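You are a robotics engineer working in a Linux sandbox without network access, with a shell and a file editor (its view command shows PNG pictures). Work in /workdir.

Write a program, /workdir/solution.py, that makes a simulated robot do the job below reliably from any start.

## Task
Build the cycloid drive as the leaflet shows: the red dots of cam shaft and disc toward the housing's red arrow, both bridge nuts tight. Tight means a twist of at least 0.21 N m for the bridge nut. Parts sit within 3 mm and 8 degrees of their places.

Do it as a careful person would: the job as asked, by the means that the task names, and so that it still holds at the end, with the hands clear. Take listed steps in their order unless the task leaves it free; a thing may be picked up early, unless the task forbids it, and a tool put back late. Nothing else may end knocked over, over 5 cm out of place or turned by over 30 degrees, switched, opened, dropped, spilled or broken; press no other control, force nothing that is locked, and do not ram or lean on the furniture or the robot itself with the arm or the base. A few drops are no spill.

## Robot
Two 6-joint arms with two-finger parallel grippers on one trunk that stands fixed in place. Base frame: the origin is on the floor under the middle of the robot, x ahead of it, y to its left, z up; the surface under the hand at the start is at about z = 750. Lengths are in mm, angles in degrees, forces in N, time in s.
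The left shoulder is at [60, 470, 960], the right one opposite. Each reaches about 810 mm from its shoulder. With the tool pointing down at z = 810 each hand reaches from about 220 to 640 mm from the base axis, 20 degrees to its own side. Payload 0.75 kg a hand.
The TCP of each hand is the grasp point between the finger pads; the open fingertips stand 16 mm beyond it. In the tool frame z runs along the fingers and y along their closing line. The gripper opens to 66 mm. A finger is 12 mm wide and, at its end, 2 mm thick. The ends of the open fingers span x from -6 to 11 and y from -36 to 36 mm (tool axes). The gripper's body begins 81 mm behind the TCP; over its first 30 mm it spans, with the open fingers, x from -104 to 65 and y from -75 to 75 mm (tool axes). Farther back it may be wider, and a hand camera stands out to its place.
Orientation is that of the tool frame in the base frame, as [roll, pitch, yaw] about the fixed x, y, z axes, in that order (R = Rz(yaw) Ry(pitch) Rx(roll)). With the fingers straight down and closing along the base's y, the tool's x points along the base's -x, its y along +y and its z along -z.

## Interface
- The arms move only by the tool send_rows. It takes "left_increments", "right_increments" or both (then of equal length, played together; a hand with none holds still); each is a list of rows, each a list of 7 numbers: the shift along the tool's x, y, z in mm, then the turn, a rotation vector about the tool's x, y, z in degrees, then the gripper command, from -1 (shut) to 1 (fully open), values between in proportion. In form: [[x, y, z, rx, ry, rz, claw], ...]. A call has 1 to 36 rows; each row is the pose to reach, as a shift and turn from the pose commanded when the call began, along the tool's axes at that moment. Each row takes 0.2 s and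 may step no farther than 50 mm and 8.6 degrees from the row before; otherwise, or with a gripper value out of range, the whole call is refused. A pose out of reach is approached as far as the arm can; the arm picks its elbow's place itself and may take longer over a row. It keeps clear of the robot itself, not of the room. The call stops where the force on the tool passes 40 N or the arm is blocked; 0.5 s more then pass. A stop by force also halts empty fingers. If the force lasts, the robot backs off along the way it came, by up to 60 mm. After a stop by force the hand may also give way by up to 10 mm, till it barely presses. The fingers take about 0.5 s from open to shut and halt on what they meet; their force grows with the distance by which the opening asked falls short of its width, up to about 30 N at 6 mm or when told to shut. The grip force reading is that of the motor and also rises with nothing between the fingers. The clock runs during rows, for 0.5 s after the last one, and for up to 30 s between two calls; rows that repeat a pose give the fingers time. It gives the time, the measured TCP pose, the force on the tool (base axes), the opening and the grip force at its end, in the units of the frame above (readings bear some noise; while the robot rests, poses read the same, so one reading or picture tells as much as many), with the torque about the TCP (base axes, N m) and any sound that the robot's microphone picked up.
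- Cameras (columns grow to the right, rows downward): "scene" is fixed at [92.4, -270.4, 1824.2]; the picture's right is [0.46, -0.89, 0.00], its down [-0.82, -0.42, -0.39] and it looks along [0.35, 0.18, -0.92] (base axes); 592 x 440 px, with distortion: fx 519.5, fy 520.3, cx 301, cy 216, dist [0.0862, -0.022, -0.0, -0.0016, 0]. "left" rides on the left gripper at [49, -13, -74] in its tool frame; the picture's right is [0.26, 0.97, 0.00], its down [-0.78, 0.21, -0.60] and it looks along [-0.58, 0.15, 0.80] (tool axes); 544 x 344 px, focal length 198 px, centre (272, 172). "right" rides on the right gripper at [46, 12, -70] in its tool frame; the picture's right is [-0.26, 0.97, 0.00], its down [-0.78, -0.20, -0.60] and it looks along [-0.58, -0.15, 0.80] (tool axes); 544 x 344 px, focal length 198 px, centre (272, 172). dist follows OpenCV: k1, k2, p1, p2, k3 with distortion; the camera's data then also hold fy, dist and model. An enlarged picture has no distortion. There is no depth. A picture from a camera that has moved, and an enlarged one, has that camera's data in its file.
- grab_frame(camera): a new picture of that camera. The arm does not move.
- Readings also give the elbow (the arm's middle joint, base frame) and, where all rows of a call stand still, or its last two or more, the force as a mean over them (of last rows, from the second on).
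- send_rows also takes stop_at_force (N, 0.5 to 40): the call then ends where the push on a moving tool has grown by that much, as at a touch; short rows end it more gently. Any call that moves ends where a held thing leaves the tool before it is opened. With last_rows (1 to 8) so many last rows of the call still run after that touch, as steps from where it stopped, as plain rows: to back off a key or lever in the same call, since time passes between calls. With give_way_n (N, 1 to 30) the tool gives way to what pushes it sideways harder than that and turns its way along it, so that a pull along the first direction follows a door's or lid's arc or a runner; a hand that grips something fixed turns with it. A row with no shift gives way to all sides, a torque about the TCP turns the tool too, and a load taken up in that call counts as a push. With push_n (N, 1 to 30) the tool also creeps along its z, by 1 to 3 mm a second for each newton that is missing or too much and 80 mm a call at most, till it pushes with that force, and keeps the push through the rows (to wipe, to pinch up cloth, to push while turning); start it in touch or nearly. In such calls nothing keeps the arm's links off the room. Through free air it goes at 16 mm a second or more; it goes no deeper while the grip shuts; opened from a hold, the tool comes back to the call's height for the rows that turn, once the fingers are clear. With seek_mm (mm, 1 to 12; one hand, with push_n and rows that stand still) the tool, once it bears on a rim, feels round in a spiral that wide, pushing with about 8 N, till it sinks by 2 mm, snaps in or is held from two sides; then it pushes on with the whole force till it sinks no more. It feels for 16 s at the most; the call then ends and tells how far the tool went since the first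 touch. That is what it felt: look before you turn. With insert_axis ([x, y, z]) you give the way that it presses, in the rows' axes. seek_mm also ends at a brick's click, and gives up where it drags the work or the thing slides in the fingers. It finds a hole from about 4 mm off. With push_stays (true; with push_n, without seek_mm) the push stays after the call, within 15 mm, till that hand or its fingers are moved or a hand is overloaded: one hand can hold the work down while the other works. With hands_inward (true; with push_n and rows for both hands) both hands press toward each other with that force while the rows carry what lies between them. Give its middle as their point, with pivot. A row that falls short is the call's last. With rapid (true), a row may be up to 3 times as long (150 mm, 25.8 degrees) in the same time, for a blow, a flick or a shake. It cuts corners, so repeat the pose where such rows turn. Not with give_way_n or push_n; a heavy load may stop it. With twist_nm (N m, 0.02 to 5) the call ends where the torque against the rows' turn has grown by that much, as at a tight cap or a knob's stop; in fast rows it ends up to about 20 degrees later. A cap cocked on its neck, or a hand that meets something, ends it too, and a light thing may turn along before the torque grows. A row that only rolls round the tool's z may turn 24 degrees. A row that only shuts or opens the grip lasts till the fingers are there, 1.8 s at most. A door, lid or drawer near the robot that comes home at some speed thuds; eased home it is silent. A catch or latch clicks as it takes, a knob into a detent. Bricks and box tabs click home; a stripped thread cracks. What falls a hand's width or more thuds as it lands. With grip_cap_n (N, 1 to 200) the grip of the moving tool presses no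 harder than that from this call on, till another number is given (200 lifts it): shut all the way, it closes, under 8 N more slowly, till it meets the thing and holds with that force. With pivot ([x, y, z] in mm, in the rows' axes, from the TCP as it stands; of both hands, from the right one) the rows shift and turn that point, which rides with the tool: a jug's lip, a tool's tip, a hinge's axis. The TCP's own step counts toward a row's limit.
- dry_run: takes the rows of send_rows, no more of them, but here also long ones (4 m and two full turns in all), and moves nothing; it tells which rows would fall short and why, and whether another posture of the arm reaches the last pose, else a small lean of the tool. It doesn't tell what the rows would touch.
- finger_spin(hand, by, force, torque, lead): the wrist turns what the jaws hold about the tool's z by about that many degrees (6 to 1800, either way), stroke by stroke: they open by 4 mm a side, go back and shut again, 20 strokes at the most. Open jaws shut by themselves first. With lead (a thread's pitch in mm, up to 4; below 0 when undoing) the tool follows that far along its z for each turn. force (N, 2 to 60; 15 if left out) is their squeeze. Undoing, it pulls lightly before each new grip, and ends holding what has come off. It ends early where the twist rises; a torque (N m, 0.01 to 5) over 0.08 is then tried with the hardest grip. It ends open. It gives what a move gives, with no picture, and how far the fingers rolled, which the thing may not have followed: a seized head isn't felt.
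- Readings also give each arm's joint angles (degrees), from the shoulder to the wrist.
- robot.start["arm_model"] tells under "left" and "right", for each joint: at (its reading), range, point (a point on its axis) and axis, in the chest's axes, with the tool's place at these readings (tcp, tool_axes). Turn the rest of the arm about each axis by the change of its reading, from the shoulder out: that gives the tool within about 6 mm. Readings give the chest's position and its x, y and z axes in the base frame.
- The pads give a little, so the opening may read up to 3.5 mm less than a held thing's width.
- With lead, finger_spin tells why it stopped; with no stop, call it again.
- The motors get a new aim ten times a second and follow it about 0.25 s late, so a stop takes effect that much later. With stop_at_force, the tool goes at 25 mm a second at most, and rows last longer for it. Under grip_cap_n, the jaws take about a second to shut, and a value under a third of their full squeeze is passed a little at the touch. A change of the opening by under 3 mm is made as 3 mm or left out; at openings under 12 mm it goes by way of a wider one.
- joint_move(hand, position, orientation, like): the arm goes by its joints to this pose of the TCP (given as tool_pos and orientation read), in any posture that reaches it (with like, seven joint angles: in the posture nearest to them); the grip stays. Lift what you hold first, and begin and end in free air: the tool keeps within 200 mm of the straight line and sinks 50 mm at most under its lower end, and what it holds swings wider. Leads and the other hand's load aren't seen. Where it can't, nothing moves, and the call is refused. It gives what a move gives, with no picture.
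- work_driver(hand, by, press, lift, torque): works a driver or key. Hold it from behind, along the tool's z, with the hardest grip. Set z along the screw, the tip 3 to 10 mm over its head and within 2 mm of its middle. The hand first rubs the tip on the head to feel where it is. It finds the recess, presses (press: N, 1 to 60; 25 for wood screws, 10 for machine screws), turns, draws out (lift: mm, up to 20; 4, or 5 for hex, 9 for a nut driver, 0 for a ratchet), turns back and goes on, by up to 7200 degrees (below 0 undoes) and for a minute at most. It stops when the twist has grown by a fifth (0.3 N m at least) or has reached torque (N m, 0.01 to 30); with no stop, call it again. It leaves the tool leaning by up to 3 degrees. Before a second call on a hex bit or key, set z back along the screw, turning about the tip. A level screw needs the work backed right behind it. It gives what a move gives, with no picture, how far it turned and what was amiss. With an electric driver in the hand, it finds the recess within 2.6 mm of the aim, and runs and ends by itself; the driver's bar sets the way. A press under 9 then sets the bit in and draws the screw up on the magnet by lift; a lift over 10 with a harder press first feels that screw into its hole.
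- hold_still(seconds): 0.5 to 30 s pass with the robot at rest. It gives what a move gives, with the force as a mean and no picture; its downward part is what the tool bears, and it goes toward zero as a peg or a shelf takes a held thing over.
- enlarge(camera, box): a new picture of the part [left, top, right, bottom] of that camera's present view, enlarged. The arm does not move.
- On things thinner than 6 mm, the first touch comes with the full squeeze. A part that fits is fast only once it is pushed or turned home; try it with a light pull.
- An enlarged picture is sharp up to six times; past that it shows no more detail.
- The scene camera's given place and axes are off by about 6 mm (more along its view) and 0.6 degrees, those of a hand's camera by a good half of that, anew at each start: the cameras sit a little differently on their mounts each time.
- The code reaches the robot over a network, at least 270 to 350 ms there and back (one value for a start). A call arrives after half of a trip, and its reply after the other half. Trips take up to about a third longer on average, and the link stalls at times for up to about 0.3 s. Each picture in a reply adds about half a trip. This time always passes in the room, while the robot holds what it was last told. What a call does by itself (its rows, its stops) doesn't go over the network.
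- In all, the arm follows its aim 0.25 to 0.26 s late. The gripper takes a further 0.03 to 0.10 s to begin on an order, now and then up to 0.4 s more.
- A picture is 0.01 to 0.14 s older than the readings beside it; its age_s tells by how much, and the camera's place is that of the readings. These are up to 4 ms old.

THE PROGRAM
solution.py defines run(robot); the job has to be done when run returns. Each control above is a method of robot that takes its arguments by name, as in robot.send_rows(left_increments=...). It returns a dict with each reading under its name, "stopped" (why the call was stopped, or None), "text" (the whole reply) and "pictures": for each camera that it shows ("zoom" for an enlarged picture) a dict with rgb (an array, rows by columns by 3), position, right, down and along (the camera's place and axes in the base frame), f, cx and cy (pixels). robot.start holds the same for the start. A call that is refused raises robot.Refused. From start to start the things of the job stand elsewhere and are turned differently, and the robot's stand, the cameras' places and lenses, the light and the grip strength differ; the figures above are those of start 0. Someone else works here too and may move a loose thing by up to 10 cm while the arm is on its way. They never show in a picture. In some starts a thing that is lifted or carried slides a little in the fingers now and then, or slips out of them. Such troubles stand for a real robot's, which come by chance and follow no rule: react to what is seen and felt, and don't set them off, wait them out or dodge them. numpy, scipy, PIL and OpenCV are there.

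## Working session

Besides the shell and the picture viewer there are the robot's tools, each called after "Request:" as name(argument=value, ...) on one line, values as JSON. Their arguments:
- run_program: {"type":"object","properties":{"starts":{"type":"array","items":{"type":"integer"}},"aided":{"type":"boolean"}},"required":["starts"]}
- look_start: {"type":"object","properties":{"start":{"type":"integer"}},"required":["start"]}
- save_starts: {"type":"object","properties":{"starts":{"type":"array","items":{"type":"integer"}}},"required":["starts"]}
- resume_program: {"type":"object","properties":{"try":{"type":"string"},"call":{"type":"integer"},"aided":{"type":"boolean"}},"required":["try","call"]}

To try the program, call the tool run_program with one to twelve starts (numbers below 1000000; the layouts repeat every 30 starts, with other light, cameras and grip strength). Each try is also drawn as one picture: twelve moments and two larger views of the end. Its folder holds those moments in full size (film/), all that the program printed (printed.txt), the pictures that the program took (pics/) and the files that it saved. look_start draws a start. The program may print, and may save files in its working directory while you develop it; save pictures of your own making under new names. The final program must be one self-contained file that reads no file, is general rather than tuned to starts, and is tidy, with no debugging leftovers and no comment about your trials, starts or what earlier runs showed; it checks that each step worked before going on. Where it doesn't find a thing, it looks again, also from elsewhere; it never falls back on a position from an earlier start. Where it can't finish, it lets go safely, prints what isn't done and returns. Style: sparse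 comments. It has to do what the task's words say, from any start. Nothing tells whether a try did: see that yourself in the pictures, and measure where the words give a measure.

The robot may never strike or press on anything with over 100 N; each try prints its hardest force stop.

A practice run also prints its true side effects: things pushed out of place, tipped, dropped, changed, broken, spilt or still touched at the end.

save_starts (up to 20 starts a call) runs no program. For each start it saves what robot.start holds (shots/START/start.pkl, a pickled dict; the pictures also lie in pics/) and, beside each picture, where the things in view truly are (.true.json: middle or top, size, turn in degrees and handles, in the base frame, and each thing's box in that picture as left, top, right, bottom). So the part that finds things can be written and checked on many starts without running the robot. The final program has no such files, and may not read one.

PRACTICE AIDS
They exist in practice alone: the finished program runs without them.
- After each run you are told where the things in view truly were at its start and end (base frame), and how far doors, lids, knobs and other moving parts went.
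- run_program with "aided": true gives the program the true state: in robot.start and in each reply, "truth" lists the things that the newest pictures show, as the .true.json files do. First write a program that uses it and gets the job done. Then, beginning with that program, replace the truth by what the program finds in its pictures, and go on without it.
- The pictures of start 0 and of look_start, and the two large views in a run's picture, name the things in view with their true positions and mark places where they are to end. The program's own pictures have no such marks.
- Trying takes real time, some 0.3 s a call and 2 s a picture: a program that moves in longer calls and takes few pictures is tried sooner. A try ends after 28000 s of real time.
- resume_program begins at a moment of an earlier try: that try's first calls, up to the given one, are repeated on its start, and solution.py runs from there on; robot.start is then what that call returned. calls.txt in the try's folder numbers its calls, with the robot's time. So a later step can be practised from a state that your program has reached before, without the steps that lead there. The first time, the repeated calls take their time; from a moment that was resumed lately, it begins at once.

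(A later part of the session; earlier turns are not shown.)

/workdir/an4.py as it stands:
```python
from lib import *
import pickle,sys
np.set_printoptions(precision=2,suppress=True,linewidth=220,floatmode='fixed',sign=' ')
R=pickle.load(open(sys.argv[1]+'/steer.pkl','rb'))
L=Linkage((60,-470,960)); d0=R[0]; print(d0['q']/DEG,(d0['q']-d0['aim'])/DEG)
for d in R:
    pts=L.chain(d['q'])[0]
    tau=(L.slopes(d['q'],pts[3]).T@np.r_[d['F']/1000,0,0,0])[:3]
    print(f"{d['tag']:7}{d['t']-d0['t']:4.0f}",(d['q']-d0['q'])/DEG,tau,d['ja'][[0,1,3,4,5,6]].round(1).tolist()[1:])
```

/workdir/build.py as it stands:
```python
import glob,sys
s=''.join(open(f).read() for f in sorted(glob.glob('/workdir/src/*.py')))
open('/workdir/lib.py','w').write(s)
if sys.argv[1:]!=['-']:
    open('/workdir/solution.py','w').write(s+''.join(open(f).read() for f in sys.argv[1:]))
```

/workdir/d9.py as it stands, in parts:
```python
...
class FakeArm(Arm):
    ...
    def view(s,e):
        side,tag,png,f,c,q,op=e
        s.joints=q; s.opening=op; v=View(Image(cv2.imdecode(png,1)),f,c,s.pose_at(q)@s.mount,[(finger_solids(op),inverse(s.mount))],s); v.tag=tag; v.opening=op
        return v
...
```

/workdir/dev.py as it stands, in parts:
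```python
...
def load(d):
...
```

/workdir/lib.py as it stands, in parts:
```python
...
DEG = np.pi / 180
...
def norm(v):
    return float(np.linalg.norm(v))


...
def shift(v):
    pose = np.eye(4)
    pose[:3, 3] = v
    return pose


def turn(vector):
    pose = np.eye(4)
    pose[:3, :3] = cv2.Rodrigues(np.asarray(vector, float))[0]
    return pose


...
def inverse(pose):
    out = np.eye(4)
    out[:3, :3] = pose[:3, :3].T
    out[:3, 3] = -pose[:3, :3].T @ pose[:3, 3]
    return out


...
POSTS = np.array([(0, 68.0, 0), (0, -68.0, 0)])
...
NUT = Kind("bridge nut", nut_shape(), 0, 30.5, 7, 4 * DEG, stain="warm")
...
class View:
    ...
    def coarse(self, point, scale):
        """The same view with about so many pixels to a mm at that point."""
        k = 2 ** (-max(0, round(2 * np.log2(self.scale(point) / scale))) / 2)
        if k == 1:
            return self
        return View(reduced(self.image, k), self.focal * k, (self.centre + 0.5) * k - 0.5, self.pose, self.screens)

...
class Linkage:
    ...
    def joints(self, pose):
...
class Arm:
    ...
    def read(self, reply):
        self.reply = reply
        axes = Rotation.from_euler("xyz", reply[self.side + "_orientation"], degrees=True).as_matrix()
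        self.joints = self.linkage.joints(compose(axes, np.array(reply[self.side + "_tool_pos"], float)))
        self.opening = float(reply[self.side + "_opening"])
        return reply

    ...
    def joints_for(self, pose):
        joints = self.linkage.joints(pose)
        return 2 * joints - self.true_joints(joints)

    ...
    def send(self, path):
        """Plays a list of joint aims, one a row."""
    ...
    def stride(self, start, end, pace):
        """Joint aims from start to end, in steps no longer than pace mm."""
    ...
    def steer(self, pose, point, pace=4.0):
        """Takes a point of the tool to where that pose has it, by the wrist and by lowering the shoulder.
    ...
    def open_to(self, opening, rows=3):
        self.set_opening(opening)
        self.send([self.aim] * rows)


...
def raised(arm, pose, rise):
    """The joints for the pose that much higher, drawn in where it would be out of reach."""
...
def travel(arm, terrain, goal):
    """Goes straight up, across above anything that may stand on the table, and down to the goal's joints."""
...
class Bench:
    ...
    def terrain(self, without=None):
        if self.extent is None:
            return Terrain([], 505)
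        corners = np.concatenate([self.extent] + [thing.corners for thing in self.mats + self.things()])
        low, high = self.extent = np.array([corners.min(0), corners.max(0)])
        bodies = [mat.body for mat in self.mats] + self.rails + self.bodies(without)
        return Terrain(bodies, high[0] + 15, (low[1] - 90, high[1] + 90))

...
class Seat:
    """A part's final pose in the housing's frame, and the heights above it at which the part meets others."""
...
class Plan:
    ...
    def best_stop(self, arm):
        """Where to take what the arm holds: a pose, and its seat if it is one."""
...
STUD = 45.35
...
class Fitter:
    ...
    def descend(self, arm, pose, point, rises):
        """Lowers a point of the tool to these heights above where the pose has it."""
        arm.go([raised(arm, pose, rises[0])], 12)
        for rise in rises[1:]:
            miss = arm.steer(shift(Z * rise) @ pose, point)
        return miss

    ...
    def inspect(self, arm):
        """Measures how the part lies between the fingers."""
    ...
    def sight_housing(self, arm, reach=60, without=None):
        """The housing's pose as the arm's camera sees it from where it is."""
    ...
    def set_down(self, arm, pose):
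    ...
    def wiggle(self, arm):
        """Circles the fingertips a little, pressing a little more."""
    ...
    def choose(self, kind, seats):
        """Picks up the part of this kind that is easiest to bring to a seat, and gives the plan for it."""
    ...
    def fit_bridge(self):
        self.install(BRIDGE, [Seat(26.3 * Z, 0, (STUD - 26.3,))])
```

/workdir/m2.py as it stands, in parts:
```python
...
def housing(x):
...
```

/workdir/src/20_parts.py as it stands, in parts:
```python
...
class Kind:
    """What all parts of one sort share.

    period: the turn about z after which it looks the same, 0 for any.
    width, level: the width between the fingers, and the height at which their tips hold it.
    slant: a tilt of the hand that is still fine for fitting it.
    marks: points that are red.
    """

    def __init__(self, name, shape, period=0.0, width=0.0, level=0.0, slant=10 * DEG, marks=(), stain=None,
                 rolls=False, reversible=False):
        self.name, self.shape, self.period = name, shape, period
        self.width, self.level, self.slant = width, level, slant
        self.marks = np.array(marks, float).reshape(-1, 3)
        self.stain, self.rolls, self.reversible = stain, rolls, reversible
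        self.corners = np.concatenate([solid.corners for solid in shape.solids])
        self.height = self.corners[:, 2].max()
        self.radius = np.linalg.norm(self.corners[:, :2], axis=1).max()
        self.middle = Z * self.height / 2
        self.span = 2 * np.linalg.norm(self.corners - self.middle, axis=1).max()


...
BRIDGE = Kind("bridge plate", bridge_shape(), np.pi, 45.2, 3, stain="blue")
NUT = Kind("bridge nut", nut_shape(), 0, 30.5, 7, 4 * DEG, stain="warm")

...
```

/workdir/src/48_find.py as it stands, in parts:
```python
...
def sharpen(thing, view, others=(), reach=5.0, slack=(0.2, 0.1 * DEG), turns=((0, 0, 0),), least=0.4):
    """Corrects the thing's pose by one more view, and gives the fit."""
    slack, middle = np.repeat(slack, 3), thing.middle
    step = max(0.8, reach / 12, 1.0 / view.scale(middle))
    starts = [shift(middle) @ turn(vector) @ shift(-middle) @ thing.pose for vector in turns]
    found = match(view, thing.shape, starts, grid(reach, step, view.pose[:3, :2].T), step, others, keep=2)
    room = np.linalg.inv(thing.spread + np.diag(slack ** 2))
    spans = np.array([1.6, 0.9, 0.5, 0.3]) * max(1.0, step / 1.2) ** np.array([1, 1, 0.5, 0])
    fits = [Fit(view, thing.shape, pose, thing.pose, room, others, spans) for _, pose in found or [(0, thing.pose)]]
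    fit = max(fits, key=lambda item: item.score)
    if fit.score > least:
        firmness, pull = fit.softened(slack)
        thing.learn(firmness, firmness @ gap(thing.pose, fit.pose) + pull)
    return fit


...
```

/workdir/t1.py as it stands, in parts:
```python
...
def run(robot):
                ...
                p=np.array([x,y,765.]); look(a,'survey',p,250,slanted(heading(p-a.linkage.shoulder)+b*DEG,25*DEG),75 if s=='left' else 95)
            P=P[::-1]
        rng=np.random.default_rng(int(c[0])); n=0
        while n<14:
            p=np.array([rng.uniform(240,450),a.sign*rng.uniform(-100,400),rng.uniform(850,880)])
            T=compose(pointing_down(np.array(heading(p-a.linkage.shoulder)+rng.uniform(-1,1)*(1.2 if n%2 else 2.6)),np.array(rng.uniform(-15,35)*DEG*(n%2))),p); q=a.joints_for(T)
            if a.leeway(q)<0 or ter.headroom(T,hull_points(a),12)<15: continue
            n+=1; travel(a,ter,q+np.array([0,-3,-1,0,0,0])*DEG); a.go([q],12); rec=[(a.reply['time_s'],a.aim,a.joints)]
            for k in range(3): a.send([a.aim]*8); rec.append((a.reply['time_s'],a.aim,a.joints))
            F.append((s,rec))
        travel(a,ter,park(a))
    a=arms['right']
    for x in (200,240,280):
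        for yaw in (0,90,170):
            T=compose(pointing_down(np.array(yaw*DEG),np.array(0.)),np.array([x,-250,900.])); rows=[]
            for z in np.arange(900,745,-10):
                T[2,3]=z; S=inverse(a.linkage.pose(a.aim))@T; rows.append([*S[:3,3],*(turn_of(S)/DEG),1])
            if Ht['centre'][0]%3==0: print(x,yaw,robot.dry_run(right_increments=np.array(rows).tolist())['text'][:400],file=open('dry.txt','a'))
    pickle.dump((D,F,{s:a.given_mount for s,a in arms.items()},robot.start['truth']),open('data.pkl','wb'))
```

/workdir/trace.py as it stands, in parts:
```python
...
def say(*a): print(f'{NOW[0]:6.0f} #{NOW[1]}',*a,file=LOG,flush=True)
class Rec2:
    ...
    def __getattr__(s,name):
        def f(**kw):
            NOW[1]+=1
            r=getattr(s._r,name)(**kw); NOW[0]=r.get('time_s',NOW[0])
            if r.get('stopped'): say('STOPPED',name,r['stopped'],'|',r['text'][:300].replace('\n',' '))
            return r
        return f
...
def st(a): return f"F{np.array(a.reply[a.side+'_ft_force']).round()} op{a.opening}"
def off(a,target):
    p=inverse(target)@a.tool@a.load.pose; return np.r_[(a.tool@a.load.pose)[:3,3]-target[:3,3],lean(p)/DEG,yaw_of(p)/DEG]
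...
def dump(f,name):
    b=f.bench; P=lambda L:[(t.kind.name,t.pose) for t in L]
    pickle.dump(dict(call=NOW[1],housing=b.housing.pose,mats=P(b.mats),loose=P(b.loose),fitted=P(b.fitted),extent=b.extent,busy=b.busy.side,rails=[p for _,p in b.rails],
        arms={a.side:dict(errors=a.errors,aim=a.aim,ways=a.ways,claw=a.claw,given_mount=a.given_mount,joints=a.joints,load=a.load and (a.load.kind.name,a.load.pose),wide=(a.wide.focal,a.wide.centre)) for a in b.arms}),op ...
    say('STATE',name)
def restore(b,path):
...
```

```bash
cd /workdir && python3 an4.py runs/017_start18
```

```text
[48.20 51.76 55.73 -3.13 74.78 -2.08] [ 0.00  0.63  0.30  0.05  0.40 -0.20]
start     0 [ 0.00  0.00  0.00  0.00  0.00  0.00] [ 0.40 -1.04  0.87] [40.6, 66.8, -3.1, 74.9, -2.1]
hold      4 [-0.03  0.09 -0.12 -0.00  0.03 -0.03] [-0.32 -1.87 -0.21] [40.7, 66.7, -3.1, 74.9, -2.1]
hold      8 [-0.03  0.16 -0.23  0.00  0.08  0.07] [-0.16 -1.47 -0.12] [40.7, 66.7, -3.1, 74.9, -2.1]
hold     11 [-0.04  0.22 -0.30  0.00  0.09  0.06] [ 0.03 -1.25 -0.17] [40.8, 66.6, -3.1, 74.9, -2.1]
hold     15 [-0.05  0.25 -0.31  0.00  0.07  0.05] [ 0.14 -1.09 -0.08] [40.8, 66.6, -3.1, 74.9, -2.1]
roll     17 [-0.05  0.27 -0.23 -0.08 -0.23  0.48] [-0.29 -0.44 -0.37] [40.8, 66.7, -3.2, 74.6, -1.6]
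roll     18 [-0.00  0.26 -0.16 -0.08 -0.27  0.53] [-0.13  0.01 -0.63] [40.8, 66.8, -3.2, 74.5, -1.6]
roll     20 [-0.00  0.24 -0.10 -0.08 -0.31  0.53] [ 0.07 -0.01  0.17] [40.8, 66.8, -3.2, 74.6, -1.6]
roll     21 [-0.01  0.22 -0.12 -0.09 -0.19  0.22] [-0.32 -0.24 -0.25] [40.8, 66.8, -3.2, 74.6, -1.9]
j4+0.1   22 [-0.01  0.20 -0.06 -0.09 -0.23  0.23] [-0.06 -0.44 -0.52] [40.8, 66.8, -3.2, 74.7, -1.9]
j4+0.1   24 [-0.01  0.26 -0.13 -0.09 -0.11  0.32] [ 0.20 -0.14 -0.57] [40.8, 66.8, -3.2, 74.7, -1.8]
j4+0.1   25 [ 0.00  0.31  0.03 -0.11 -0.13  0.24] [-0.08 -0.64 -0.17] [40.8, 67.1, -3.2, 74.6, -1.9]
j4+0.1   27 [-0.00  0.28  0.08 -0.09 -0.03  0.63] [ 0.31 -0.08  0.94] [40.8, 67.0, -3.2, 74.8, -1.6]
j4+0.1   28 [-0.01  0.21  0.11 -0.10  0.20  0.61] [-0.02 -0.04  0.98] [40.8, 66.9, -3.2, 75.1, -1.5]
j4+0.1   30 [-0.03  0.32 -0.25 -0.12  0.63  0.27] [-0.05 -0.44  0.64] [40.9, 66.7, -3.2, 75.4, -1.9]
j4+0.1   31 [-0.05  0.28 -0.12 -0.11  0.35  0.36] [-0.21 -0.45 -0.35] [40.9, 66.8, -3.3, 75.2, -1.7]
j4-0.1   32 [-0.04  0.35 -0.24 -0.11  0.50  0.36] [ 0.04 -0.80  0.52] [40.9, 66.7, -3.3, 75.3, -1.7]
j4-0.1   34 [-0.05  0.35 -0.26 -0.11  0.52  0.25] [-0.01 -0.53  0.57] [40.9, 66.7, -3.3, 75.3, -1.8]
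j4-0.1   35 [-0.03  0.25  0.07 -0.10 -0.00  0.50] [-0.18  0.02 -0.88] [40.9, 66.9, -3.3, 74.9, -1.6]
j4-0.1   37 [-0.01  0.29  0.03 -0.20  0.01  0.64] [ 0.19 -0.79 -0.03] [40.9, 66.9, -3.3, 74.9, -1.5]
j4-0.1   38 [ 0.03  0.33  0.02 -0.10 -0.13  0.46] [-0.12 -0.08  0.08] [40.9, 66.9, -3.2, 74.7, -1.7]
j4-0.1   40 [ 0.02  0.30  0.09 -0.10 -0.17  0.35] [-0.13  0.40 -0.07] [40.9, 67.0, -3.3, 74.7, -1.8]
j4-0.1   41 [-0.01  0.31  0.07  0.10 -0.17  0.17] [ 0.33 -0.98 -0.72] [40.9, 67.0, -3.1, 74.7, -1.9]
j3+0.1   43 [ 0.02  0.28  0.12  0.01 -0.38  0.43] [-0.57 -0.26  0.88] [40.9, 66.9, -3.1, 74.5, -1.7]
j3+0.1   44 [-0.04  0.28  0.08  0.20 -0.25  0.02] [-0.21 -0.73 -0.33] [40.9, 66.9, -2.9, 74.6, -2.1]
j3+0.1   46 [-0.04  0.32  0.02  0.32 -0.22  0.29] [ 0.18 -0.19 -0.14] [40.9, 66.9, -2.8, 74.6, -1.8]
j3+0.1   47 [-0.04  0.30  0.07  0.21 -0.24  0.32] [-0.31 -0.24  0.94] [40.9, 66.9, -2.9, 74.7, -1.8]
j3+0.1   48 [-0.04  0.30  0.18  0.43 -0.44  0.37] [ 0.21 -0.27  0.89] [40.9, 67.0, -2.7, 74.5, -1.8]
j3+0.1   50 [-0.03  0.35  0.11  0.54 -0.41  0.45] [-0.43 -0.03 -0.68] [40.9, 67.0, -2.6, 74.4, -1.7]
j3+0.1   51 [-0.05  0.33  0.12  0.73 -0.31  0.17] [-0.42  0.06  0.34] [40.9, 67.0, -2.4, 74.5, -1.9]
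j3-0.1   53 [-0.06  0.31  0.17  0.65 -0.43  0.59] [-0.11  0.32 -0.39] [40.9, 67.0, -2.5, 74.5, -1.5]
j3-0.1   54 [-0.04  0.31  0.18  0.53 -0.45  0.24] [-0.30  0.42  0.23] [40.9, 67.0, -2.6, 74.4, -1.9]
j3-0.1   56 [-0.05  0.33  0.16  0.43 -0.35  0.55] [ 0.13  0.35  0.45] [40.9, 67.0, -2.7, 74.5, -1.6]
j3-0.1   57 [-0.04  0.38  0.04  0.31 -0.09  0.38] [-0.25 -0.43  0.73] [40.9, 67.0, -2.9, 74.7, -1.8]
j3-0.1   58 [-0.07  0.30  0.20  0.01 -0.37  0.44] [ 0.01  0.25 -0.56] [40.9, 67.0, -3.2, 74.6, -1.6]
j3-0.1   60 [-0.06  0.38  0.15  0.00 -0.21  0.45] [ 0.08  0.50 -0.25] [40.9, 67.1, -3.2, 74.6, -1.7]
j3-0.1   61 [-0.05  0.37  0.16  0.11 -0.41  0.34] [ 0.10  0.06  0.74] [40.9, 67.1, -3.0, 74.4, -1.8]
j1+0.4   63 [-0.05  0.41  0.04  0.11 -0.23  0.33] [ 0.10 -1.25  0.18] [40.9, 67.1, -3.1, 74.5, -1.7]
j1+0     64 [-0.06  0.43  0.04  0.10 -0.27  0.13] [ 0.03 -0.88  0.06] [40.9, 67.0, -3.1, 74.5, -1.9]
j1+0     66 [-0.06  0.46  0.04  0.10 -0.28  0.32] [-0.03 -0.91 -0.63] [41.0, 67.1, -3.1, 74.5, -1.8]
j1+0     67 [-0.06  0.45  0.07  0.11 -0.30  0.43] [-0.59 -0.12 -0.21] [41.0, 67.1, -3.1, 74.5, -1.7]
j1+0     68 [-0.06  0.46  0.07  0.09 -0.32  0.13] [ 0.50 -0.78  0.20] [41.0, 67.1, -3.1, 74.5, -1.9]
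j1+0     70 [-0.05  0.49  0.04  0.10 -0.32  0.24] [ 0.62 -0.85  0.19] [41.0, 67.0, -3.1, 74.5, -1.8]
j2+0.3   71 [-0.07  0.40  0.38  0.10 -0.46  0.33] [ 0.20 -0.35  0.27] [41.0, 67.2, -3.1, 74.4, -1.7]
j2+0     73 [-0.07  0.41  0.40  0.09 -0.49  0.23] [ 0.28 -0.54 -0.92] [41.0, 67.3, -3.1, 74.4, -1.9]
j2+0     74 [-0.07  0.42  0.42  0.09 -0.53  0.14] [-0.20 -0.35 -0.63] [41.0, 67.3, -3.1, 74.4, -1.9]
j2+0     76 [-0.05  0.43  0.45  0.10 -0.56  0.36] [ 0.00 -0.86 -1.01] [41.0, 67.3, -3.1, 74.3, -1.7]
j2+0     77 [-0.05  0.45  0.69  0.09 -0.62  0.37] [ 0.55 -0.47  0.08] [41.0, 67.6, -3.1, 74.2, -1.8]
j0+0.1   78 [-0.04  0.46  0.67  0.08 -0.51  0.36] [ 0.07  0.14  0.44] [41.0, 67.6, -3.1, 74.3, -1.8]
j0+0     80 [ 0.00  0.48  0.41 -0.00 -0.25  0.62] [ 0.38 -1.04 -0.18] [41.0, 67.3, -3.1, 74.6, -1.6]
j0+0     81 [ 0.01  0.49  0.40 -0.02 -0.37  0.33] [-0.38 -0.56  0.57] [41.1, 67.3, -3.1, 74.5, -1.9]
j0+0     83 [ 0.01  0.49  0.42 -0.02 -0.40  0.24] [-0.03 -0.42 -0.56] [41.1, 67.3, -3.1, 74.5, -2.0]
```

```bash
cd /workdir && cat > t7.py <<'E'
def truth(r,*names):
    return [(t['name'],t.get('middle'),t.get('turn',t.get('yaw'))) for t in r.get('truth',[]) if any(n in t['name'] for n in names)]
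def run(robot):
    f=Fitter(Rec2(robot)); b=f.bench; restore(b,'/workdir/runs/013_start18/state_flange.pkl')
    try:
        f.fit_bridge(); dump(f,'bridge')
        seats=[Seat(post+36.3*Z,0,(STUD-36.3,)) for post in POSTS]
        plan=f.choose(NUT,seats); arm=b.busy
        pose,seat=plan.best_stop(arm); pose=inverse(plan.housing)@pose
        tool=b.housing.pose@pose@inverse(arm.load.pose)
        travel(arm,b.terrain(),raised(arm,tool,34)); f.inspect(arm); dump(f,'nut')
        pickle.dump(pose,open('nutpose.pkl','wb'))
    except Exception:
        say(traceback.format_exc()); print('FAILED',traceback.format_exc()[-200:])
E
python3 build.py trace.py t7.py; python3 -c "
import json,glob
print(json.dumps(json.load(open(glob.glob('shots/18/pics/*scene*.true.json')[0])))[:900])"
```

```text
{"time_s": 0.0, "things": [{"name": "drive housing", "centre": [408.0, -87.0, 786.0], "size": [170.0, 132.0, 71.0], "yaw": 15.0, "tilt": 0, "foot_top_z": [750.0, 821.0], "box": [237, 172, 298, 227]}, {"name": "ring pin", "centre": [320.0, 309.0, 771.0], "size": [12.0, 12.0, 26.0], "yaw": -179.0, "tilt": 0, "foot_top_z": [758.0, 784.0], "box": [217, 354, 225, 365]}, {"name": "ring pin", "centre": [483.0, 165.0, 771.0], "size": [12.0, 12.0, 26.0], "yaw": 117.0, "tilt": 0, "foot_top_z": [758.0, 784.0], "box": [179, 269, 186, 278]}, {"name": "ring pin", "centre": [431.0, 254.0, 771.0], "size": [12.0, 12.0, 26.0], "yaw": 119.0, "tilt": 0, "foot_top_z": [758.0, 784.0], "box": [180, 312, 188, 322]}, {"name": "ring pin", "centre": [408.0, 168.0, 771.0], "size": [12.0, 12.0, 26.0], "yaw": -140.0, "tilt": 0, "foot_top_z": [758.0, 784.0], "box": [210, 281, 216, 291]}, {"name": "ring pin", "centre":
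```

Request:
resume_program(try="013_start18", call=583, aided=true)

```text
start 18: the program ran to its end; ended at 1232 s after 39 calls; force stops 0; side effects: none; picture: runs/018_start18/film.png
truly, at the start (base frame, mm): drive housing middle [408.0, -87.0, 786.0], turned 15.0 degrees; ring pin middle [320.0, 309.0, 771.0], turned -179.0 degrees; ring pin middle [483.0, 165.0, 771.0], turned 117.0 degrees; ring pin middle [431.0, 254.0, 771.0], turned 119.0 degrees; ring pin middle [408.0, 168.0, 771.0], turned -140.0 degrees; ring pin middle [442.0, 323.0, 763.0], turned -66.0 degrees; ring pin middle [310.0, 240.0, 771.0], turned 149.0 degrees; ring pin middle [353.0, 305.0, 771.0], turned -106.0 degrees; ring pin middle [429.0, 289.0, 771.0], turned 43.0 degrees; ring pin middle [273.0, 236.0, 763.0], turned 127.0 degrees; cam shaft middle [324.0, 73.0, 786.0], turned -149.0 degrees; bronze bush middle [387.0, 124.0, 768.0], turned -74.0 degrees; lobed disc middle [300.0, -320.0, 768.0], turned 103.0 degrees; output flange middle [371.0, -453.0, 779.0], turned 35.0 degrees; bridge plate middle [457.0, -362.0, 770.0], turned -85.0 degrees; bridge nut middle [481.0, 294.0, 765.0], turned 82.0 degrees
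truly, at the end (base frame, mm): drive housing middle [408.0, -87.0, 786.0], turned 15.0 degrees; ring pin middle [420.0, -131.0, 781.0], turned 140.0 degrees; ring pin middle [382.0, -51.0, 781.0], turned 86.0 degrees; ring pin middle [364.0, -76.0, 781.0], turned 88.0 degrees; ring pin middle [411.0, -42.0, 781.0], turned 175.0 degrees; ring pin middle [367.0, -106.0, 781.0], turned -171.0 degrees; ring pin middle [453.0, -83.0, 781.0], turned 104.0 degrees; ring pin middle [445.0, -113.0, 781.0], turned -149.0 degrees; ring pin middle [439.0, -55.0, 781.0], turned 29.0 degrees; ring pin middle [390.0, -128.0, 781.0], turned 94.0 degrees; cam shaft middle [409.0, -90.0, 796.0], turned 3.0 degrees; bronze bush middle [408.0, -90.0, 786.0], turned -97.0 degrees; lobed disc middle [408.0, -90.0, 786.0], turned 15.0 degrees; output flange middle [408.0, -87.0, 799.0], turned 105.0 degrees; bridge plate middle [409.0, -86.0, 807.0], turned -165.0 degrees; bridge nut middle [481.0, 294.0, 765.0], turned 82.0 degrees
FAILED 
  File "solution.py", line 1885, in run
    pose,seat=plan.best_stop(arm); pose=inverse(plan.housing)@pose
              ^^^^^^^^^^^^^^
AttributeError: 'NoneType' object has no attribute 'best_stop'
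```

```bash
cd /workdir && cut -c1-170 runs/018_start18/trace.txt; ls runs/018_start18
```

```text
  1175 #10   study bridge plate k0 n1 sc 0.89 [ 467.58 -359.28  771.85] lean 1.1 d [ 0.04 -0.38  1.85  0.06 -1.11 -0.02]
  1180 #12   see grip bridge plate k1 sc 0.90 sh 0.81 d [ 0.64 -0.58  1.65  0.22 -0.32  0.08]
  1184 #14   steer [1.12 1.03 0.58] F[-2. -1.  2.] op60.8
  1185 #15   steer [ 1.78 -0.49  1.97] F[-5. -1.  3.] op60.8
  1186 #16   steer [-0.46  0.62  0.83] F[-2. -0.  2.] op60.8
  1188 #17   grip right bridge plate [ 468. -359.  770.] lean 0 tilt 0 [-1.67  1.14  1.   -0.15  0.69  0.22] F[-2. -1.  4.] op45.2
  1193 #19   see inspect bridge plate k2 sc 0.84 sh 0.61 d [-0.75  0.2  -0.9   0.59  0.43 -0.07]
  1193 #19   inspect [ 1.28  0.23 13.38] [-0.01 -0.   -1.  ]
  1193 #20   see sight_housing housing k3 sc 0.76 sh 0.19 d [ 0.49 -0.15 -0.27  0.07 -0.01 -0.08]
  1197 #22   steer [-0.03  0.28  2.1 ] F[-0. -0.  0.] op45.2
  1198 #23   steer [ 0.09  0.38 -0.5 ] F[-3. -3.  1.] op45.2
  1200 #24   steer [0.08 0.08 0.2 ] F[-2. -1.  0.] op45.2
  1202 #25   steer [ 0.25 -0.11  0.9 ] F[-6. -6. -1.] op45.2
  1202 #25   enter True 19.05 [-0.25  0.11 13.65  0.24 -0.02]
  1204 #26   insert [0.47 1.19 1.06 0.1  0.09] F[0. 2. 4.] op45.2
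  1208 #29   see sight_housing housing k4 sc 0.72 sh 0.24 d [-0.36  0.26 -0.38 -0.03 -0.2   0.06]
  1208 #30   see measure bridge plate k5 sc 0.88 sh 0.69 d [ 0.22  0.98  1.36 -0.81  0.81 -0.11]
  1208 #30   measure True bridge plate [-0.89  0.48 27.66] lean 1.1 yaw -0.1
  1208 #30   install DONE bridge plate cpu 2
  1208 #30 STATE bridge
  1221 #35   study bridge nut k6 n2 sc 0.49 [487.21 297.93 765.89] lean 1.5 d [-0.15 -0.72  0.39  1.31  0.75 -0.76]
  1231 #39   study bridge nut k8 n2 sc 0.48 [505.6  232.   766.12] lean 1.2 d [-0.2   1.5   0.62  1.11  0.48  0.11]
  1231 #39 Traceback (most recent call last):
  File "solution.py", line 1885, in run
    pose,seat=plan.best_stop(arm); pose=inverse(plan.housing)@pose
              ^^^^^^^^^^^^^^
AttributeError: 'NoneType' object has no attribute 'best_stop'

calls.txt
film
film.png
k000_study.jpg
k001_grip.jpg
k002_inspect.jpg
k003_sight_housing.jpg
k004_sight_housing.jpg
k005_measure.jpg
k006_study.jpg
k007_study.jpg
k008_study.jpg
k009_study.jpg
pics
printed.txt
solution.py
state_bridge.pkl
trace.txt
```

```bash
cd /workdir && cat montage.py | head -20; python3 - <<'E'
import cv2,numpy as np,glob
d='runs/018_start18/'
f=[d+n for n in ('k006_study.jpg','k007_study.jpg','k008_study.jpg','k009_study.jpg','k002_inspect.jpg','k005_measure.jpg')]
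ims=[cv2.resize(cv2.imread(x),(640,405)) for x in f]
print(cv2.imread(f[0]).shape)
cv2.imwrite('v/m.png',np.vstack([np.hstack(ims[i:i+2]) for i in (0,2,4)]))
E
```

```text
import sys, numpy as np
from PIL import Image, ImageDraw
def montage(files, cols, out, scale=1.0, labels=None):
    ims=[Image.open(f).convert('RGB') if isinstance(f,str) else Image.fromarray(f) for f in files]
    ims=[i.resize((int(i.width*scale),int(i.height*scale)),Image.LANCZOS) if scale!=1 else i for i in ims]
    w=max(i.width for i in ims);h=max(i.height for i in ims)
    rows=(len(ims)+cols-1)//cols
    M=Image.new('RGB',(w*cols,h*rows))
    d=ImageDraw.Draw(M)
    for k,i in enumerate(ims):
        M.paste(i,((k%cols)*w,(k//cols)*h))
        d.text(((k%cols)*w+3,(k//cols)*h+3),str(labels[k] if labels else k),fill=(255,255,0))
    M.save(out)
if __name__=='__main__':
    montage(sys.argv[4:],int(sys.argv[2]),sys.argv[1],float(sys.argv[3]),[f.split('/')[-1] for f in sys.argv[4:]])
(344, 544, 3)
```

View /workdir/v/m.png

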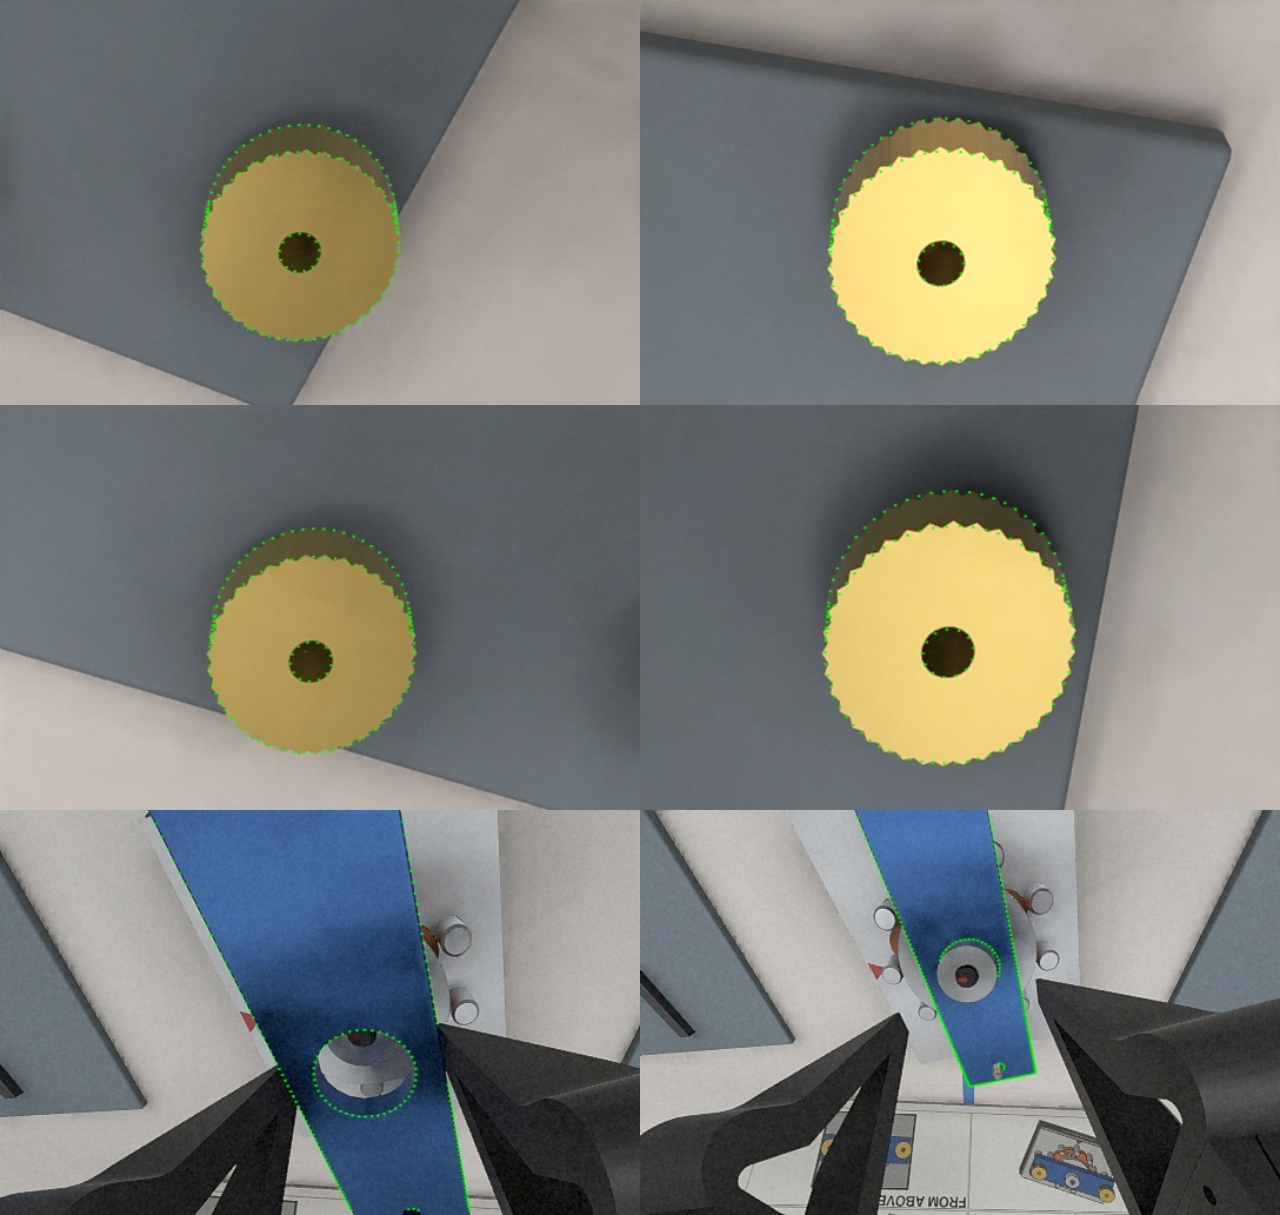

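```bash
cd /workdir && head -3 runs/018_start18/calls.txt | cut -c1-200; tail -12 runs/018_start18/calls.txt | cut -c1-120; python3 - <<'E'
import re
p='src/20_parts.py'; s=open(p).read()
s=s.replace("""    marks: points that are red.
""","""    marks: points that are red.
    detail: the most pixels to a mm at which its outline is smooth.
""")
s=s.replace("rolls=False, reversible=False):","rolls=False, reversible=False, detail=30.0):")
s=s.replace("self.stain, self.rolls, self.reversible = stain, rolls, reversible","self.stain, self.rolls, self.reversible, self.detail = stain, rolls, reversible, detail")
s=s.replace('4 * DEG, stain="warm")','4 * DEG, stain="warm", detail=1.6)')
open(p,'w').write(s)
p='src/48_find.py'; s=open(p).read()
s=s.replace("""    step = max(0.8, reach / 12,""","""    view = view.coarse(middle, thing.kind.detail)
    step = max(0.8, reach / 12,""")
open(p,'w').write(s)
E
```

```text
1 1.7 s joint_move
2 4.0 s joint_move
3 5.6 s send_rows
611 1208.1 s send_rows
612 1208.5 s enlarge
613 1209.0 s enlarge
614 1212.9 s send_rows
615 1216.2 s send_rows
616 1216.5 s enlarge
617 1221.2 s send_rows
618 1221.5 s enlarge
619 1226.0 s send_rows
620 1226.4 s enlarge
621 1231.4 s send_rows
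622 1231.7 s enlarge
```

```bash
cd /workdir && cat >> trace.py <<'E'
def truth(r,*names):
    return [(t['name'][-6:],t['centre'],t['yaw'],t['tilt'],{k:v for k,v in t.items() if k not in('name','centre','yaw','tilt','size','foot_top_z','box')}) for t in r.get('truth',[]) if any(n in t['name'] for n in names)]
E
cat > t7.py <<'E'
def run(robot):
    R=Rec2(robot); f=Fitter(R); b=f.bench; restore(b,'/workdir/runs/018_start18/state_bridge.pkl')
    def show(tag):
        r=R.enlarge(camera=arm.side,box=[180,90,400,229]); 
        say(tag,off(arm,target),'j5',round(arm.joints[5]/DEG),st(arm),'T',arm.reply[arm.side+'_ft_torque'],truth(r,'nut','housing'))
    try:
        seats=[Seat(post+36.3*Z,0,(STUD-36.3,)) for post in POSTS]
        plan=f.choose(NUT,seats); arm=b.busy; load=arm.load
        pose,seat=plan.best_stop(arm); pose=inverse(plan.housing)@pose
        j5=arm.joints_for(b.housing.pose@pose@inverse(load.pose))[5]
        pose=pose@turn(Z*(j5+140*DEG))
        tool=b.housing.pose@pose@inverse(load.pose)
        travel(arm,b.terrain(),raised(arm,tool,34)); f.inspect(arm)
        target=f.sight_housing(arm,90)@pose; tool=target@inverse(load.pose); foot=load.pose[:3,3]; gate=9.05
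        miss=f.descend(arm,tool,foot,(gate+13,gate+7,gate+4))
        for rise in (3.3,2.6,2.0):
            if norm(miss[:2])>.4: miss=arm.steer(shift(Z*(gate+rise))@tool,foot)
        show('hover'); dump(f,'hover'); pickle.dump(target,open('target.pkl','wb'))
        arm.steer(shift(Z*(gate-4))@tool,foot,2.0); show('down')
        f.wiggle(arm); show('wiggled')
        for k in range(4):
            arm.send(arm.stride(arm.aim,arm.aim+np.r_[0,0,0,0,0,70*DEG],45)); show('rolled')
        arm.send(arm.stride(arm.aim,arm.aim-np.r_[0,3*DEG,0,0,0,0],5)); show('pulled')
        arm.send(arm.stride(arm.aim,arm.aim+np.r_[0,2*DEG,0,0,0,0],5)); show('relaxed')
        arm.open_to(42); arm.send(arm.stride(arm.aim,arm.aim-np.r_[0,0,0,0,0,140*DEG],45)); show('back'); dump(f,'started')
        for k in range(4):
            r=arm.read(R.finger_spin(hand=arm.side,by=1800,force=12,torque=0.3,lead=1.0)); say(r['text'][:420]); show('spun')
    except Exception:
        say(traceback.format_exc()); print('FAILED',traceback.format_exc()[-200:])
E
python3 build.py trace.py t7.py
```

```text
(no output)
```

Request:
resume_program(try="018_start18", call=613, aided=true)

```text
start 18: the program ran to its end; ended at 1311 s after 55 calls; force stops 0; side effects: none; picture: runs/019_start18/film.png
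truly, at the start (base frame, mm): drive housing middle [408.0, -87.0, 786.0], turned 15.0 degrees; ring pin middle [320.0, 309.0, 771.0], turned -179.0 degrees; ring pin middle [483.0, 165.0, 771.0], turned 117.0 degrees; ring pin middle [431.0, 254.0, 771.0], turned 119.0 degrees; ring pin middle [408.0, 168.0, 771.0], turned -140.0 degrees; ring pin middle [442.0, 323.0, 763.0], turned -66.0 degrees; ring pin middle [310.0, 240.0, 771.0], turned 149.0 degrees; ring pin middle [353.0, 305.0, 771.0], turned -106.0 degrees; ring pin middle [429.0, 289.0, 771.0], turned 43.0 degrees; ring pin middle [273.0, 236.0, 763.0], turned 127.0 degrees; cam shaft middle [324.0, 73.0, 786.0], turned -149.0 degrees; bronze bush middle [387.0, 124.0, 768.0], turned -74.0 degrees; lobed disc middle [300.0, -320.0, 768.0], turned 103.0 degrees; output flange middle [371.0, -453.0, 779.0], turned 35.0 degrees; bridge plate middle [457.0, -362.0, 770.0], turned -85.0 degrees; bridge nut middle [481.0, 294.0, 765.0], turned 82.0 degrees
truly, at the end (base frame, mm): drive housing middle [408.0, -87.0, 786.0], turned 15.0 degrees; ring pin middle [420.0, -131.0, 781.0], turned 140.0 degrees; ring pin middle [439.0, -55.0, 781.0], turned 29.0 degrees; lobed disc middle [408.0, -90.0, 786.0], turned 15.0 degrees; output flange middle [408.0, -87.0, 799.0], turned 105.0 degrees; bridge plate middle [409.0, -86.0, 807.0], turned -165.0 degrees; bridge nut middle [324.0, 5.0, 757.0], turned -56.0 degrees; bridge nut middle [499.0, 228.0, 765.0], turned -87.0 degrees; kitting board middle [400.0, 190.0, 758.0], turned -90.0 degrees; kitting board middle [388.0, -368.0, 757.0], turned -85.0 degrees; grey plug middle [278.0, -720.0, 765.0], turned -90.0 degrees; grey lead middle [376.0, -744.0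, 761.0]; leaflet middle [678.0, -94.0, 883.0], turned -94.0 degrees; grey plug middle [278.0, -768.0, 765.0], turned -90.0 degrees; yellow plug middle [277.0, -814.0, 765.0], turned -90.0 degrees; yellow lead middle [375.0, -838.0, 761.0]
```

```bash
cd /workdir && cut -c1-330 runs/019_start18/trace.txt
```

```text
  1224 #7   study bridge nut k0 n2 sc 0.88 [487.49 297.56 765.43] lean 0.5 d [ 0.28 -1.3  -0.07 -0.3  -0.45 -0.29]
  1234 #11   study bridge nut k2 n2 sc 0.88 [505.96 231.62 765.34] lean 1.1 d [ 0.27  0.84 -0.16 -0.98 -0.48 -0.25]
  1239 #13   see grip bridge nut k4 sc 0.85 sh 1.00 d [ 0.01  0.18  0.12  0.04 -0.57 -0.  ]
  1243 #15   steer [ 0.48  0.44 -0.01] F[ 0. -0.  3.] op47.2
  1244 #16   steer [ 1.47 -0.93  1.6 ] F[-3.  1.  4.] op47.2
  1246 #17   steer [-0.7   0.45  0.83] F[ 2. -0.  3.] op47.2
  1247 #18   grip left bridge nut [487. 298. 766.] lean 0 tilt 0 [-0.55  0.47  1.04 -0.11  0.12  0.2 ] F[-0.  0.  4.] op29.6
  1254 #20   see inspect bridge nut k5 sc 0.79 sh 0.85 d [-1.4  -0.02  1.32  0.47 -0.3   0.  ]
  1254 #20   inspect [-0.2   0.04 15.58] [ 0.01  0.01 -1.  ]
  1254 #21   see sight_housing housing k6 sc 1.00 sh 0.12 d [-0.42 -2.02  0.35  0.05  0.01 -0.06]
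  1258 #23   steer [-1.04  2.09 -2.02] F[-2.  5.  2.] op29.6
  1260 #24   steer [-0.41 -1.39  0.76] F[-5.  7.  1.] op29.6
  1262 #25   steer [-1.08  0.73  0.6 ] F[-2.  2.  1.] op29.6
  1263 #26   steer [1.03 0.39 0.24] F[-2.  2. -1.] op29.6
  1264 #27   steer [ 0.39 -0.61 -0.14] F[-3.  6.  2.] op29.6
  1264 #28 hover [-0.39  0.61 11.19  0.63 -0.07] j5 -139 F[-3.  6.  2.] op29.6 T [0.05, 0.06, 0.01] [('ousing', [408.0, -87.0, 786.0], 15.0, 0, {}), ('ge nut', [321.0, 7.0, 769.0], -137.0, 0, {}), ('ge nut', [499.0, 228.0, 765.0], -87.0, 0, {})]
  1264 #28 STATE hover
  1267 #29   steer [-1.4   1.11 -1.84] F[ 1. -2.  1.] op29.6
  1267 #30 down [ 1.4  -1.11  6.89  0.18  0.11] j5 -139 F[ 1. -2.  1.] op29.6 T [0.17, 0.15, 0.05] [('ousing', [408.0, -87.0, 786.0], 15.0, 0, {}), ('ge nut', [323.0, 5.0, 764.0], -136.0, 0, {}), ('ge nut', [499.0, 228.0, 765.0], -87.0, 0, {})]
  1273 #31   wiggle F[ 3. -3.  0.] op29.6
  1273 #32 wiggled [1.11 0.06 2.06 0.38 0.02] j5 -139 F[ 3. -3.  0.] op29.6 T [0.11, 0.14, 0.03] [('ousing', [408.0, -87.0, 786.0], 15.0, 0, {}), ('ge nut', [323.0, 7.0, 759.0], -137.0, 0, {}), ('ge nut', [499.0, 228.0, 765.0], -87.0, 0, {})]
  1276 #34 rolled [  1.83  -0.64   2.     0.39 -69.42] j5 -70 F[ 2. -3.  0.] op29.6 T [0.17, 0.1, -0.02] [('ousing', [408.0, -87.0, 786.0], 15.0, 0, {}), ('ge nut', [323.0, 6.0, 760.0], 154.0, 1, {}), ('ge nut', [499.0, 228.0, 765.0], -87.0, 0, {})]
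  1279 #36 rolled [   1.31    0.53    1.63    1.18 -139.39] j5 0 F[-4.  7.  2.] op29.6 T [-0.19, -0.04, 0.05] [('ousing', [408.0, -87.0, 786.0], 15.0, 0, {}), ('ge nut', [323.0, 8.0, 759.0], 84.0, 1, {}), ('ge nut', [499.0, 228.0, 765.0], -87.0, 0, {})]
  1282 #38 rolled [ -0.04   1.58   0.86   1.81 150.4 ] j5 70 F[-4.  8.  0.] op29.6 T [-0.21, -0.04, 0.0] [('ousing', [408.0, -87.0, 786.0], 15.0, 0, {}), ('ge nut', [322.0, 9.0, 758.0], 14.0, 2, {}), ('ge nut', [499.0, 228.0, 765.0], -87.0, 0, {})]
  1286 #40 rolled [ 0.8   1.79  0.62  1.72 80.65] j5 140 F[-1.  2.  1.] op29.6 T [0.11, 0.11, 0.0] [('ousing', [408.0, -87.0, 786.0], 15.0, 0, {}), ('ge nut', [323.0, 9.0, 758.0], -56.0, 2, {}), ('ge nut', [499.0, 228.0, 765.0], -87.0, 0, {})]
  1288 #42 pulled [ 4.09 -3.69 15.34  0.17 80.29] j5 140 F[ 6. -9. -5.] op29.6 T [0.15, 0.06, -0.01] [('ousing', [408.0, -87.0, 786.0], 15.0, 0, {}), ('ge nut', [326.0, 3.0, 773.0], -56.0, 1, {}), ('ge nut', [499.0, 228.0, 765.0], -87.0, 0, {})]
  1290 #44 relaxed [ 3.48 -4.03 15.24  0.27 80.19] j5 140 F[-1.  0.  2.] op29.6 T [-0.11, -0.07, -0.01] [('ousing', [408.0, -87.0, 786.0], 15.0, 0, {}), ('ge nut', [325.0, 3.0, 773.0], -56.0, 1, {}), ('ge nut', [499.0, 228.0, 765.0], -87.0, 0, {})]
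  1297 #47 back [   3.71   -3.51   12.33    1.31 -139.9 ] j5 0 F[ 1. -3.  2.] op41.7 T [0.16, 0.14, 0.03] [('ousing', [408.0, -87.0, 786.0], 15.0, 0, {}), ('ge nut', [324.0, 5.0, 757.0], -56.0, 0, {}), ('ge nut', [499.0, 228.0, 765.0], -87.0, 0, {})]
  1297 #47 STATE started
  1302 #48 STOPPED finger_spin the jaws are shut, and hold nothing | time_s: 1301.7 left_tool_pos: [326.7, 7.6, 786.4] left_orientation: [-179.3, -1.4, 120.1] left_ft_force: [-1.9, 1.2, 1.1] left_mean force: [-1.18, 1.77, 1.02] left_ft_torque: [-0.02, -0.07, 0.02] left_opening: 0.0 left_grasp_force: 0.1 left_joint angles: [59.8,
  1302 #48 time_s: 1301.7
left_tool_pos: [326.7, 7.6, 786.4]
left_orientation: [-179.3, -1.4, 120.1]
left_ft_force: [-1.9, 1.2, 1.1]
left_mean force: [-1.18, 1.77, 1.02]
left_ft_torque: [-0.02, -0.07, 0.02]
left_opening: 0.0
left_grasp_force: 0.1
left_joint angles: [59.8, 49.2, 0.0, 65.4, 0.7, 66.9, -0.5]
left_elbow: [194.1, 240.0, 1111.0]
right_tool_pos: [307.5, -484.7, 983.3]
right_orientation: [-177.2, -2.5, -176.5]
right_ft
  1302 #49 spun [   3.46   -3.19   11.62    1.33 -139.8 ] j5 0 F[-2.  1.  1.] op0.0 T [-0.02, -0.07, 0.02] [('ousing', [408.0, -87.0, 786.0], 15.0, 0, {}), ('ge nut', [324.0, 5.0, 757.0], -56.0, 0, {}), ('ge nut', [499.0, 228.0, 765.0], -87.0, 0, {})]
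  1304 #50 STOPPED finger_spin the jaws are shut, and hold nothing | time_s: 1304.5 left_tool_pos: [326.7, 7.7, 786.2] left_orientation: [-179.3, -1.4, 120.1] left_ft_force: [-2.8, 1.6, 1.0] left_mean force: [-0.91, 1.46, 0.98] left_ft_torque: [-0.03, -0.05, 0.0] left_opening: 0.0 left_grasp_force: 0.2 left_joint angles: [59.8, 
  1304 #50 time_s: 1304.5
left_tool_pos: [326.7, 7.7, 786.2]
left_orientation: [-179.3, -1.4, 120.1]
left_ft_force: [-2.8, 1.6, 1.0]
left_mean force: [-0.91, 1.46, 0.98]
left_ft_torque: [-0.03, -0.05, 0.0]
left_opening: 0.0
left_grasp_force: 0.2
left_joint angles: [59.8, 49.2, 0.0, 65.4, 0.7, 66.9, -0.5]
left_elbow: [194.1, 240.0, 1111.0]
right_tool_pos: [307.5, -484.7, 983.3]
right_orientation: [-177.2, -2.5, -176.5]
right_ft_
  1304 #51 spun [   3.46   -3.09   11.42    1.33 -139.8 ] j5 0 F[-3.  2.  1.] op0.0 T [-0.03, -0.05, 0.0] [('ousing', [408.0, -87.0, 786.0], 15.0, 0, {}), ('ge nut', [324.0, 5.0, 757.0], -56.0, 0, {}), ('ge nut', [499.0, 228.0, 765.0], -87.0, 0, {})]
  1307 #52 STOPPED finger_spin the jaws are shut, and hold nothing | time_s: 1307.3 left_tool_pos: [326.7, 7.8, 786.0] left_orientation: [-179.3, -1.5, 120.1] left_ft_force: [-1.1, 2.1, 1.7] left_mean force: [-1.22, 1.37, 0.79] left_ft_torque: [-0.02, -0.06, -0.02] left_opening: 0.0 left_grasp_force: 0.1 left_joint angles: [59.8
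  1307 #52 time_s: 1307.3
left_tool_pos: [326.7, 7.8, 786.0]
left_orientation: [-179.3, -1.5, 120.1]
left_ft_force: [-1.1, 2.1, 1.7]
left_mean force: [-1.22, 1.37, 0.79]
left_ft_torque: [-0.02, -0.06, -0.02]
left_opening: 0.0
left_grasp_force: 0.1
left_joint angles: [59.8, 49.3, 0.0, 65.4, 0.8, 66.9, -0.5]
left_elbow: [194.1, 240.0, 1111.0]
right_tool_pos: [307.5, -484.7, 983.3]
right_orientation: [-177.2, -2.5, -176.5]
right_f
  1307 #53 spun [   3.44   -2.96   11.21    1.28 -139.8 ] j5 0 F[-1.  2.  2.] op0.0 T [-0.02, -0.06, -0.02] [('ousing', [408.0, -87.0, 786.0], 15.0, 0, {}), ('ge nut', [324.0, 5.0, 757.0], -56.0, 0, {}), ('ge nut', [499.0, 228.0, 765.0], -87.0, 0, {})]
  1310 #54 STOPPED finger_spin the jaws are shut, and hold nothing | time_s: 1310.1 left_tool_pos: [326.6, 7.9, 785.8] left_orientation: [-179.3, -1.5, 120.1] left_ft_force: [0.3, 1.5, 0.3] left_mean force: [-1.03, 1.67, 0.57] left_ft_torque: [0.0, -0.02, -0.01] left_opening: 0.0 left_grasp_force: 0.1 left_joint angles: [59.8, 4
  1310 #54 time_s: 1310.1
left_tool_pos: [326.6, 7.9, 785.8]
left_orientation: [-179.3, -1.5, 120.1]
left_ft_force: [0.3, 1.5, 0.3]
left_mean force: [-1.03, 1.67, 0.57]
left_ft_torque: [0.0, -0.02, -0.01]
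left_opening: 0.0
left_grasp_force: 0.1
left_joint angles: [59.8, 49.3, 0.0, 65.4, 0.8, 66.9, -0.5]
left_elbow: [194.1, 240.0, 1111.0]
right_tool_pos: [307.5, -484.7, 983.4]
right_orientation: [-177.2, -2.5, -176.5]
right_ft_f
  1310 #55 spun [   3.34   -2.86   11.01    1.28 -139.8 ] j5 0 F[0. 2. 0.] op0.0 T [0.0, -0.02, -0.01] [('ousing', [408.0, -87.0, 786.0], 15.0, 0, {}), ('ge nut', [324.0, 5.0, 757.0], -56.0, 0, {}), ('ge nut', [499.0, 228.0, 765.0], -87.0, 0, {})]
```

```bash
cd /workdir && python3 - <<'E'
s=open('t7.py').read()
s=s.replace("""        plan=f.choose(NUT,seats); arm=b.busy; load=arm.load
        pose,seat=plan.best_stop(arm); pose=inverse(plan.housing)@pose
""","""        for k in range(3):
            plan=f.choose(NUT,seats); arm=b.busy; load=arm.load
            pose,seat=plan.best_stop(arm)
            if seat: break
            f.set_down(arm,pose)
        pose=inverse(plan.housing)@pose
""").replace("say(r['text'][:420])","say([l for l in r['text'].split('\\n') if not l.startswith(('left','right','chest'))])").replace("truth(r,'nut','housing')","[t[1:] for t in truth(r,'nut','housing') if t[1][2]>780]").replace("show('spun')","show('spun')\n            if r['stopped']: break")
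open('t7.py','w').write(s)
s=open('trace.py').read()
s=s.replace(""",'|',r['text'][:300].replace('\\n',' '))""",")")
open('trace.py','w').write(s)
E
python3 build.py trace.py t7.py
```

```text
(no output)
```

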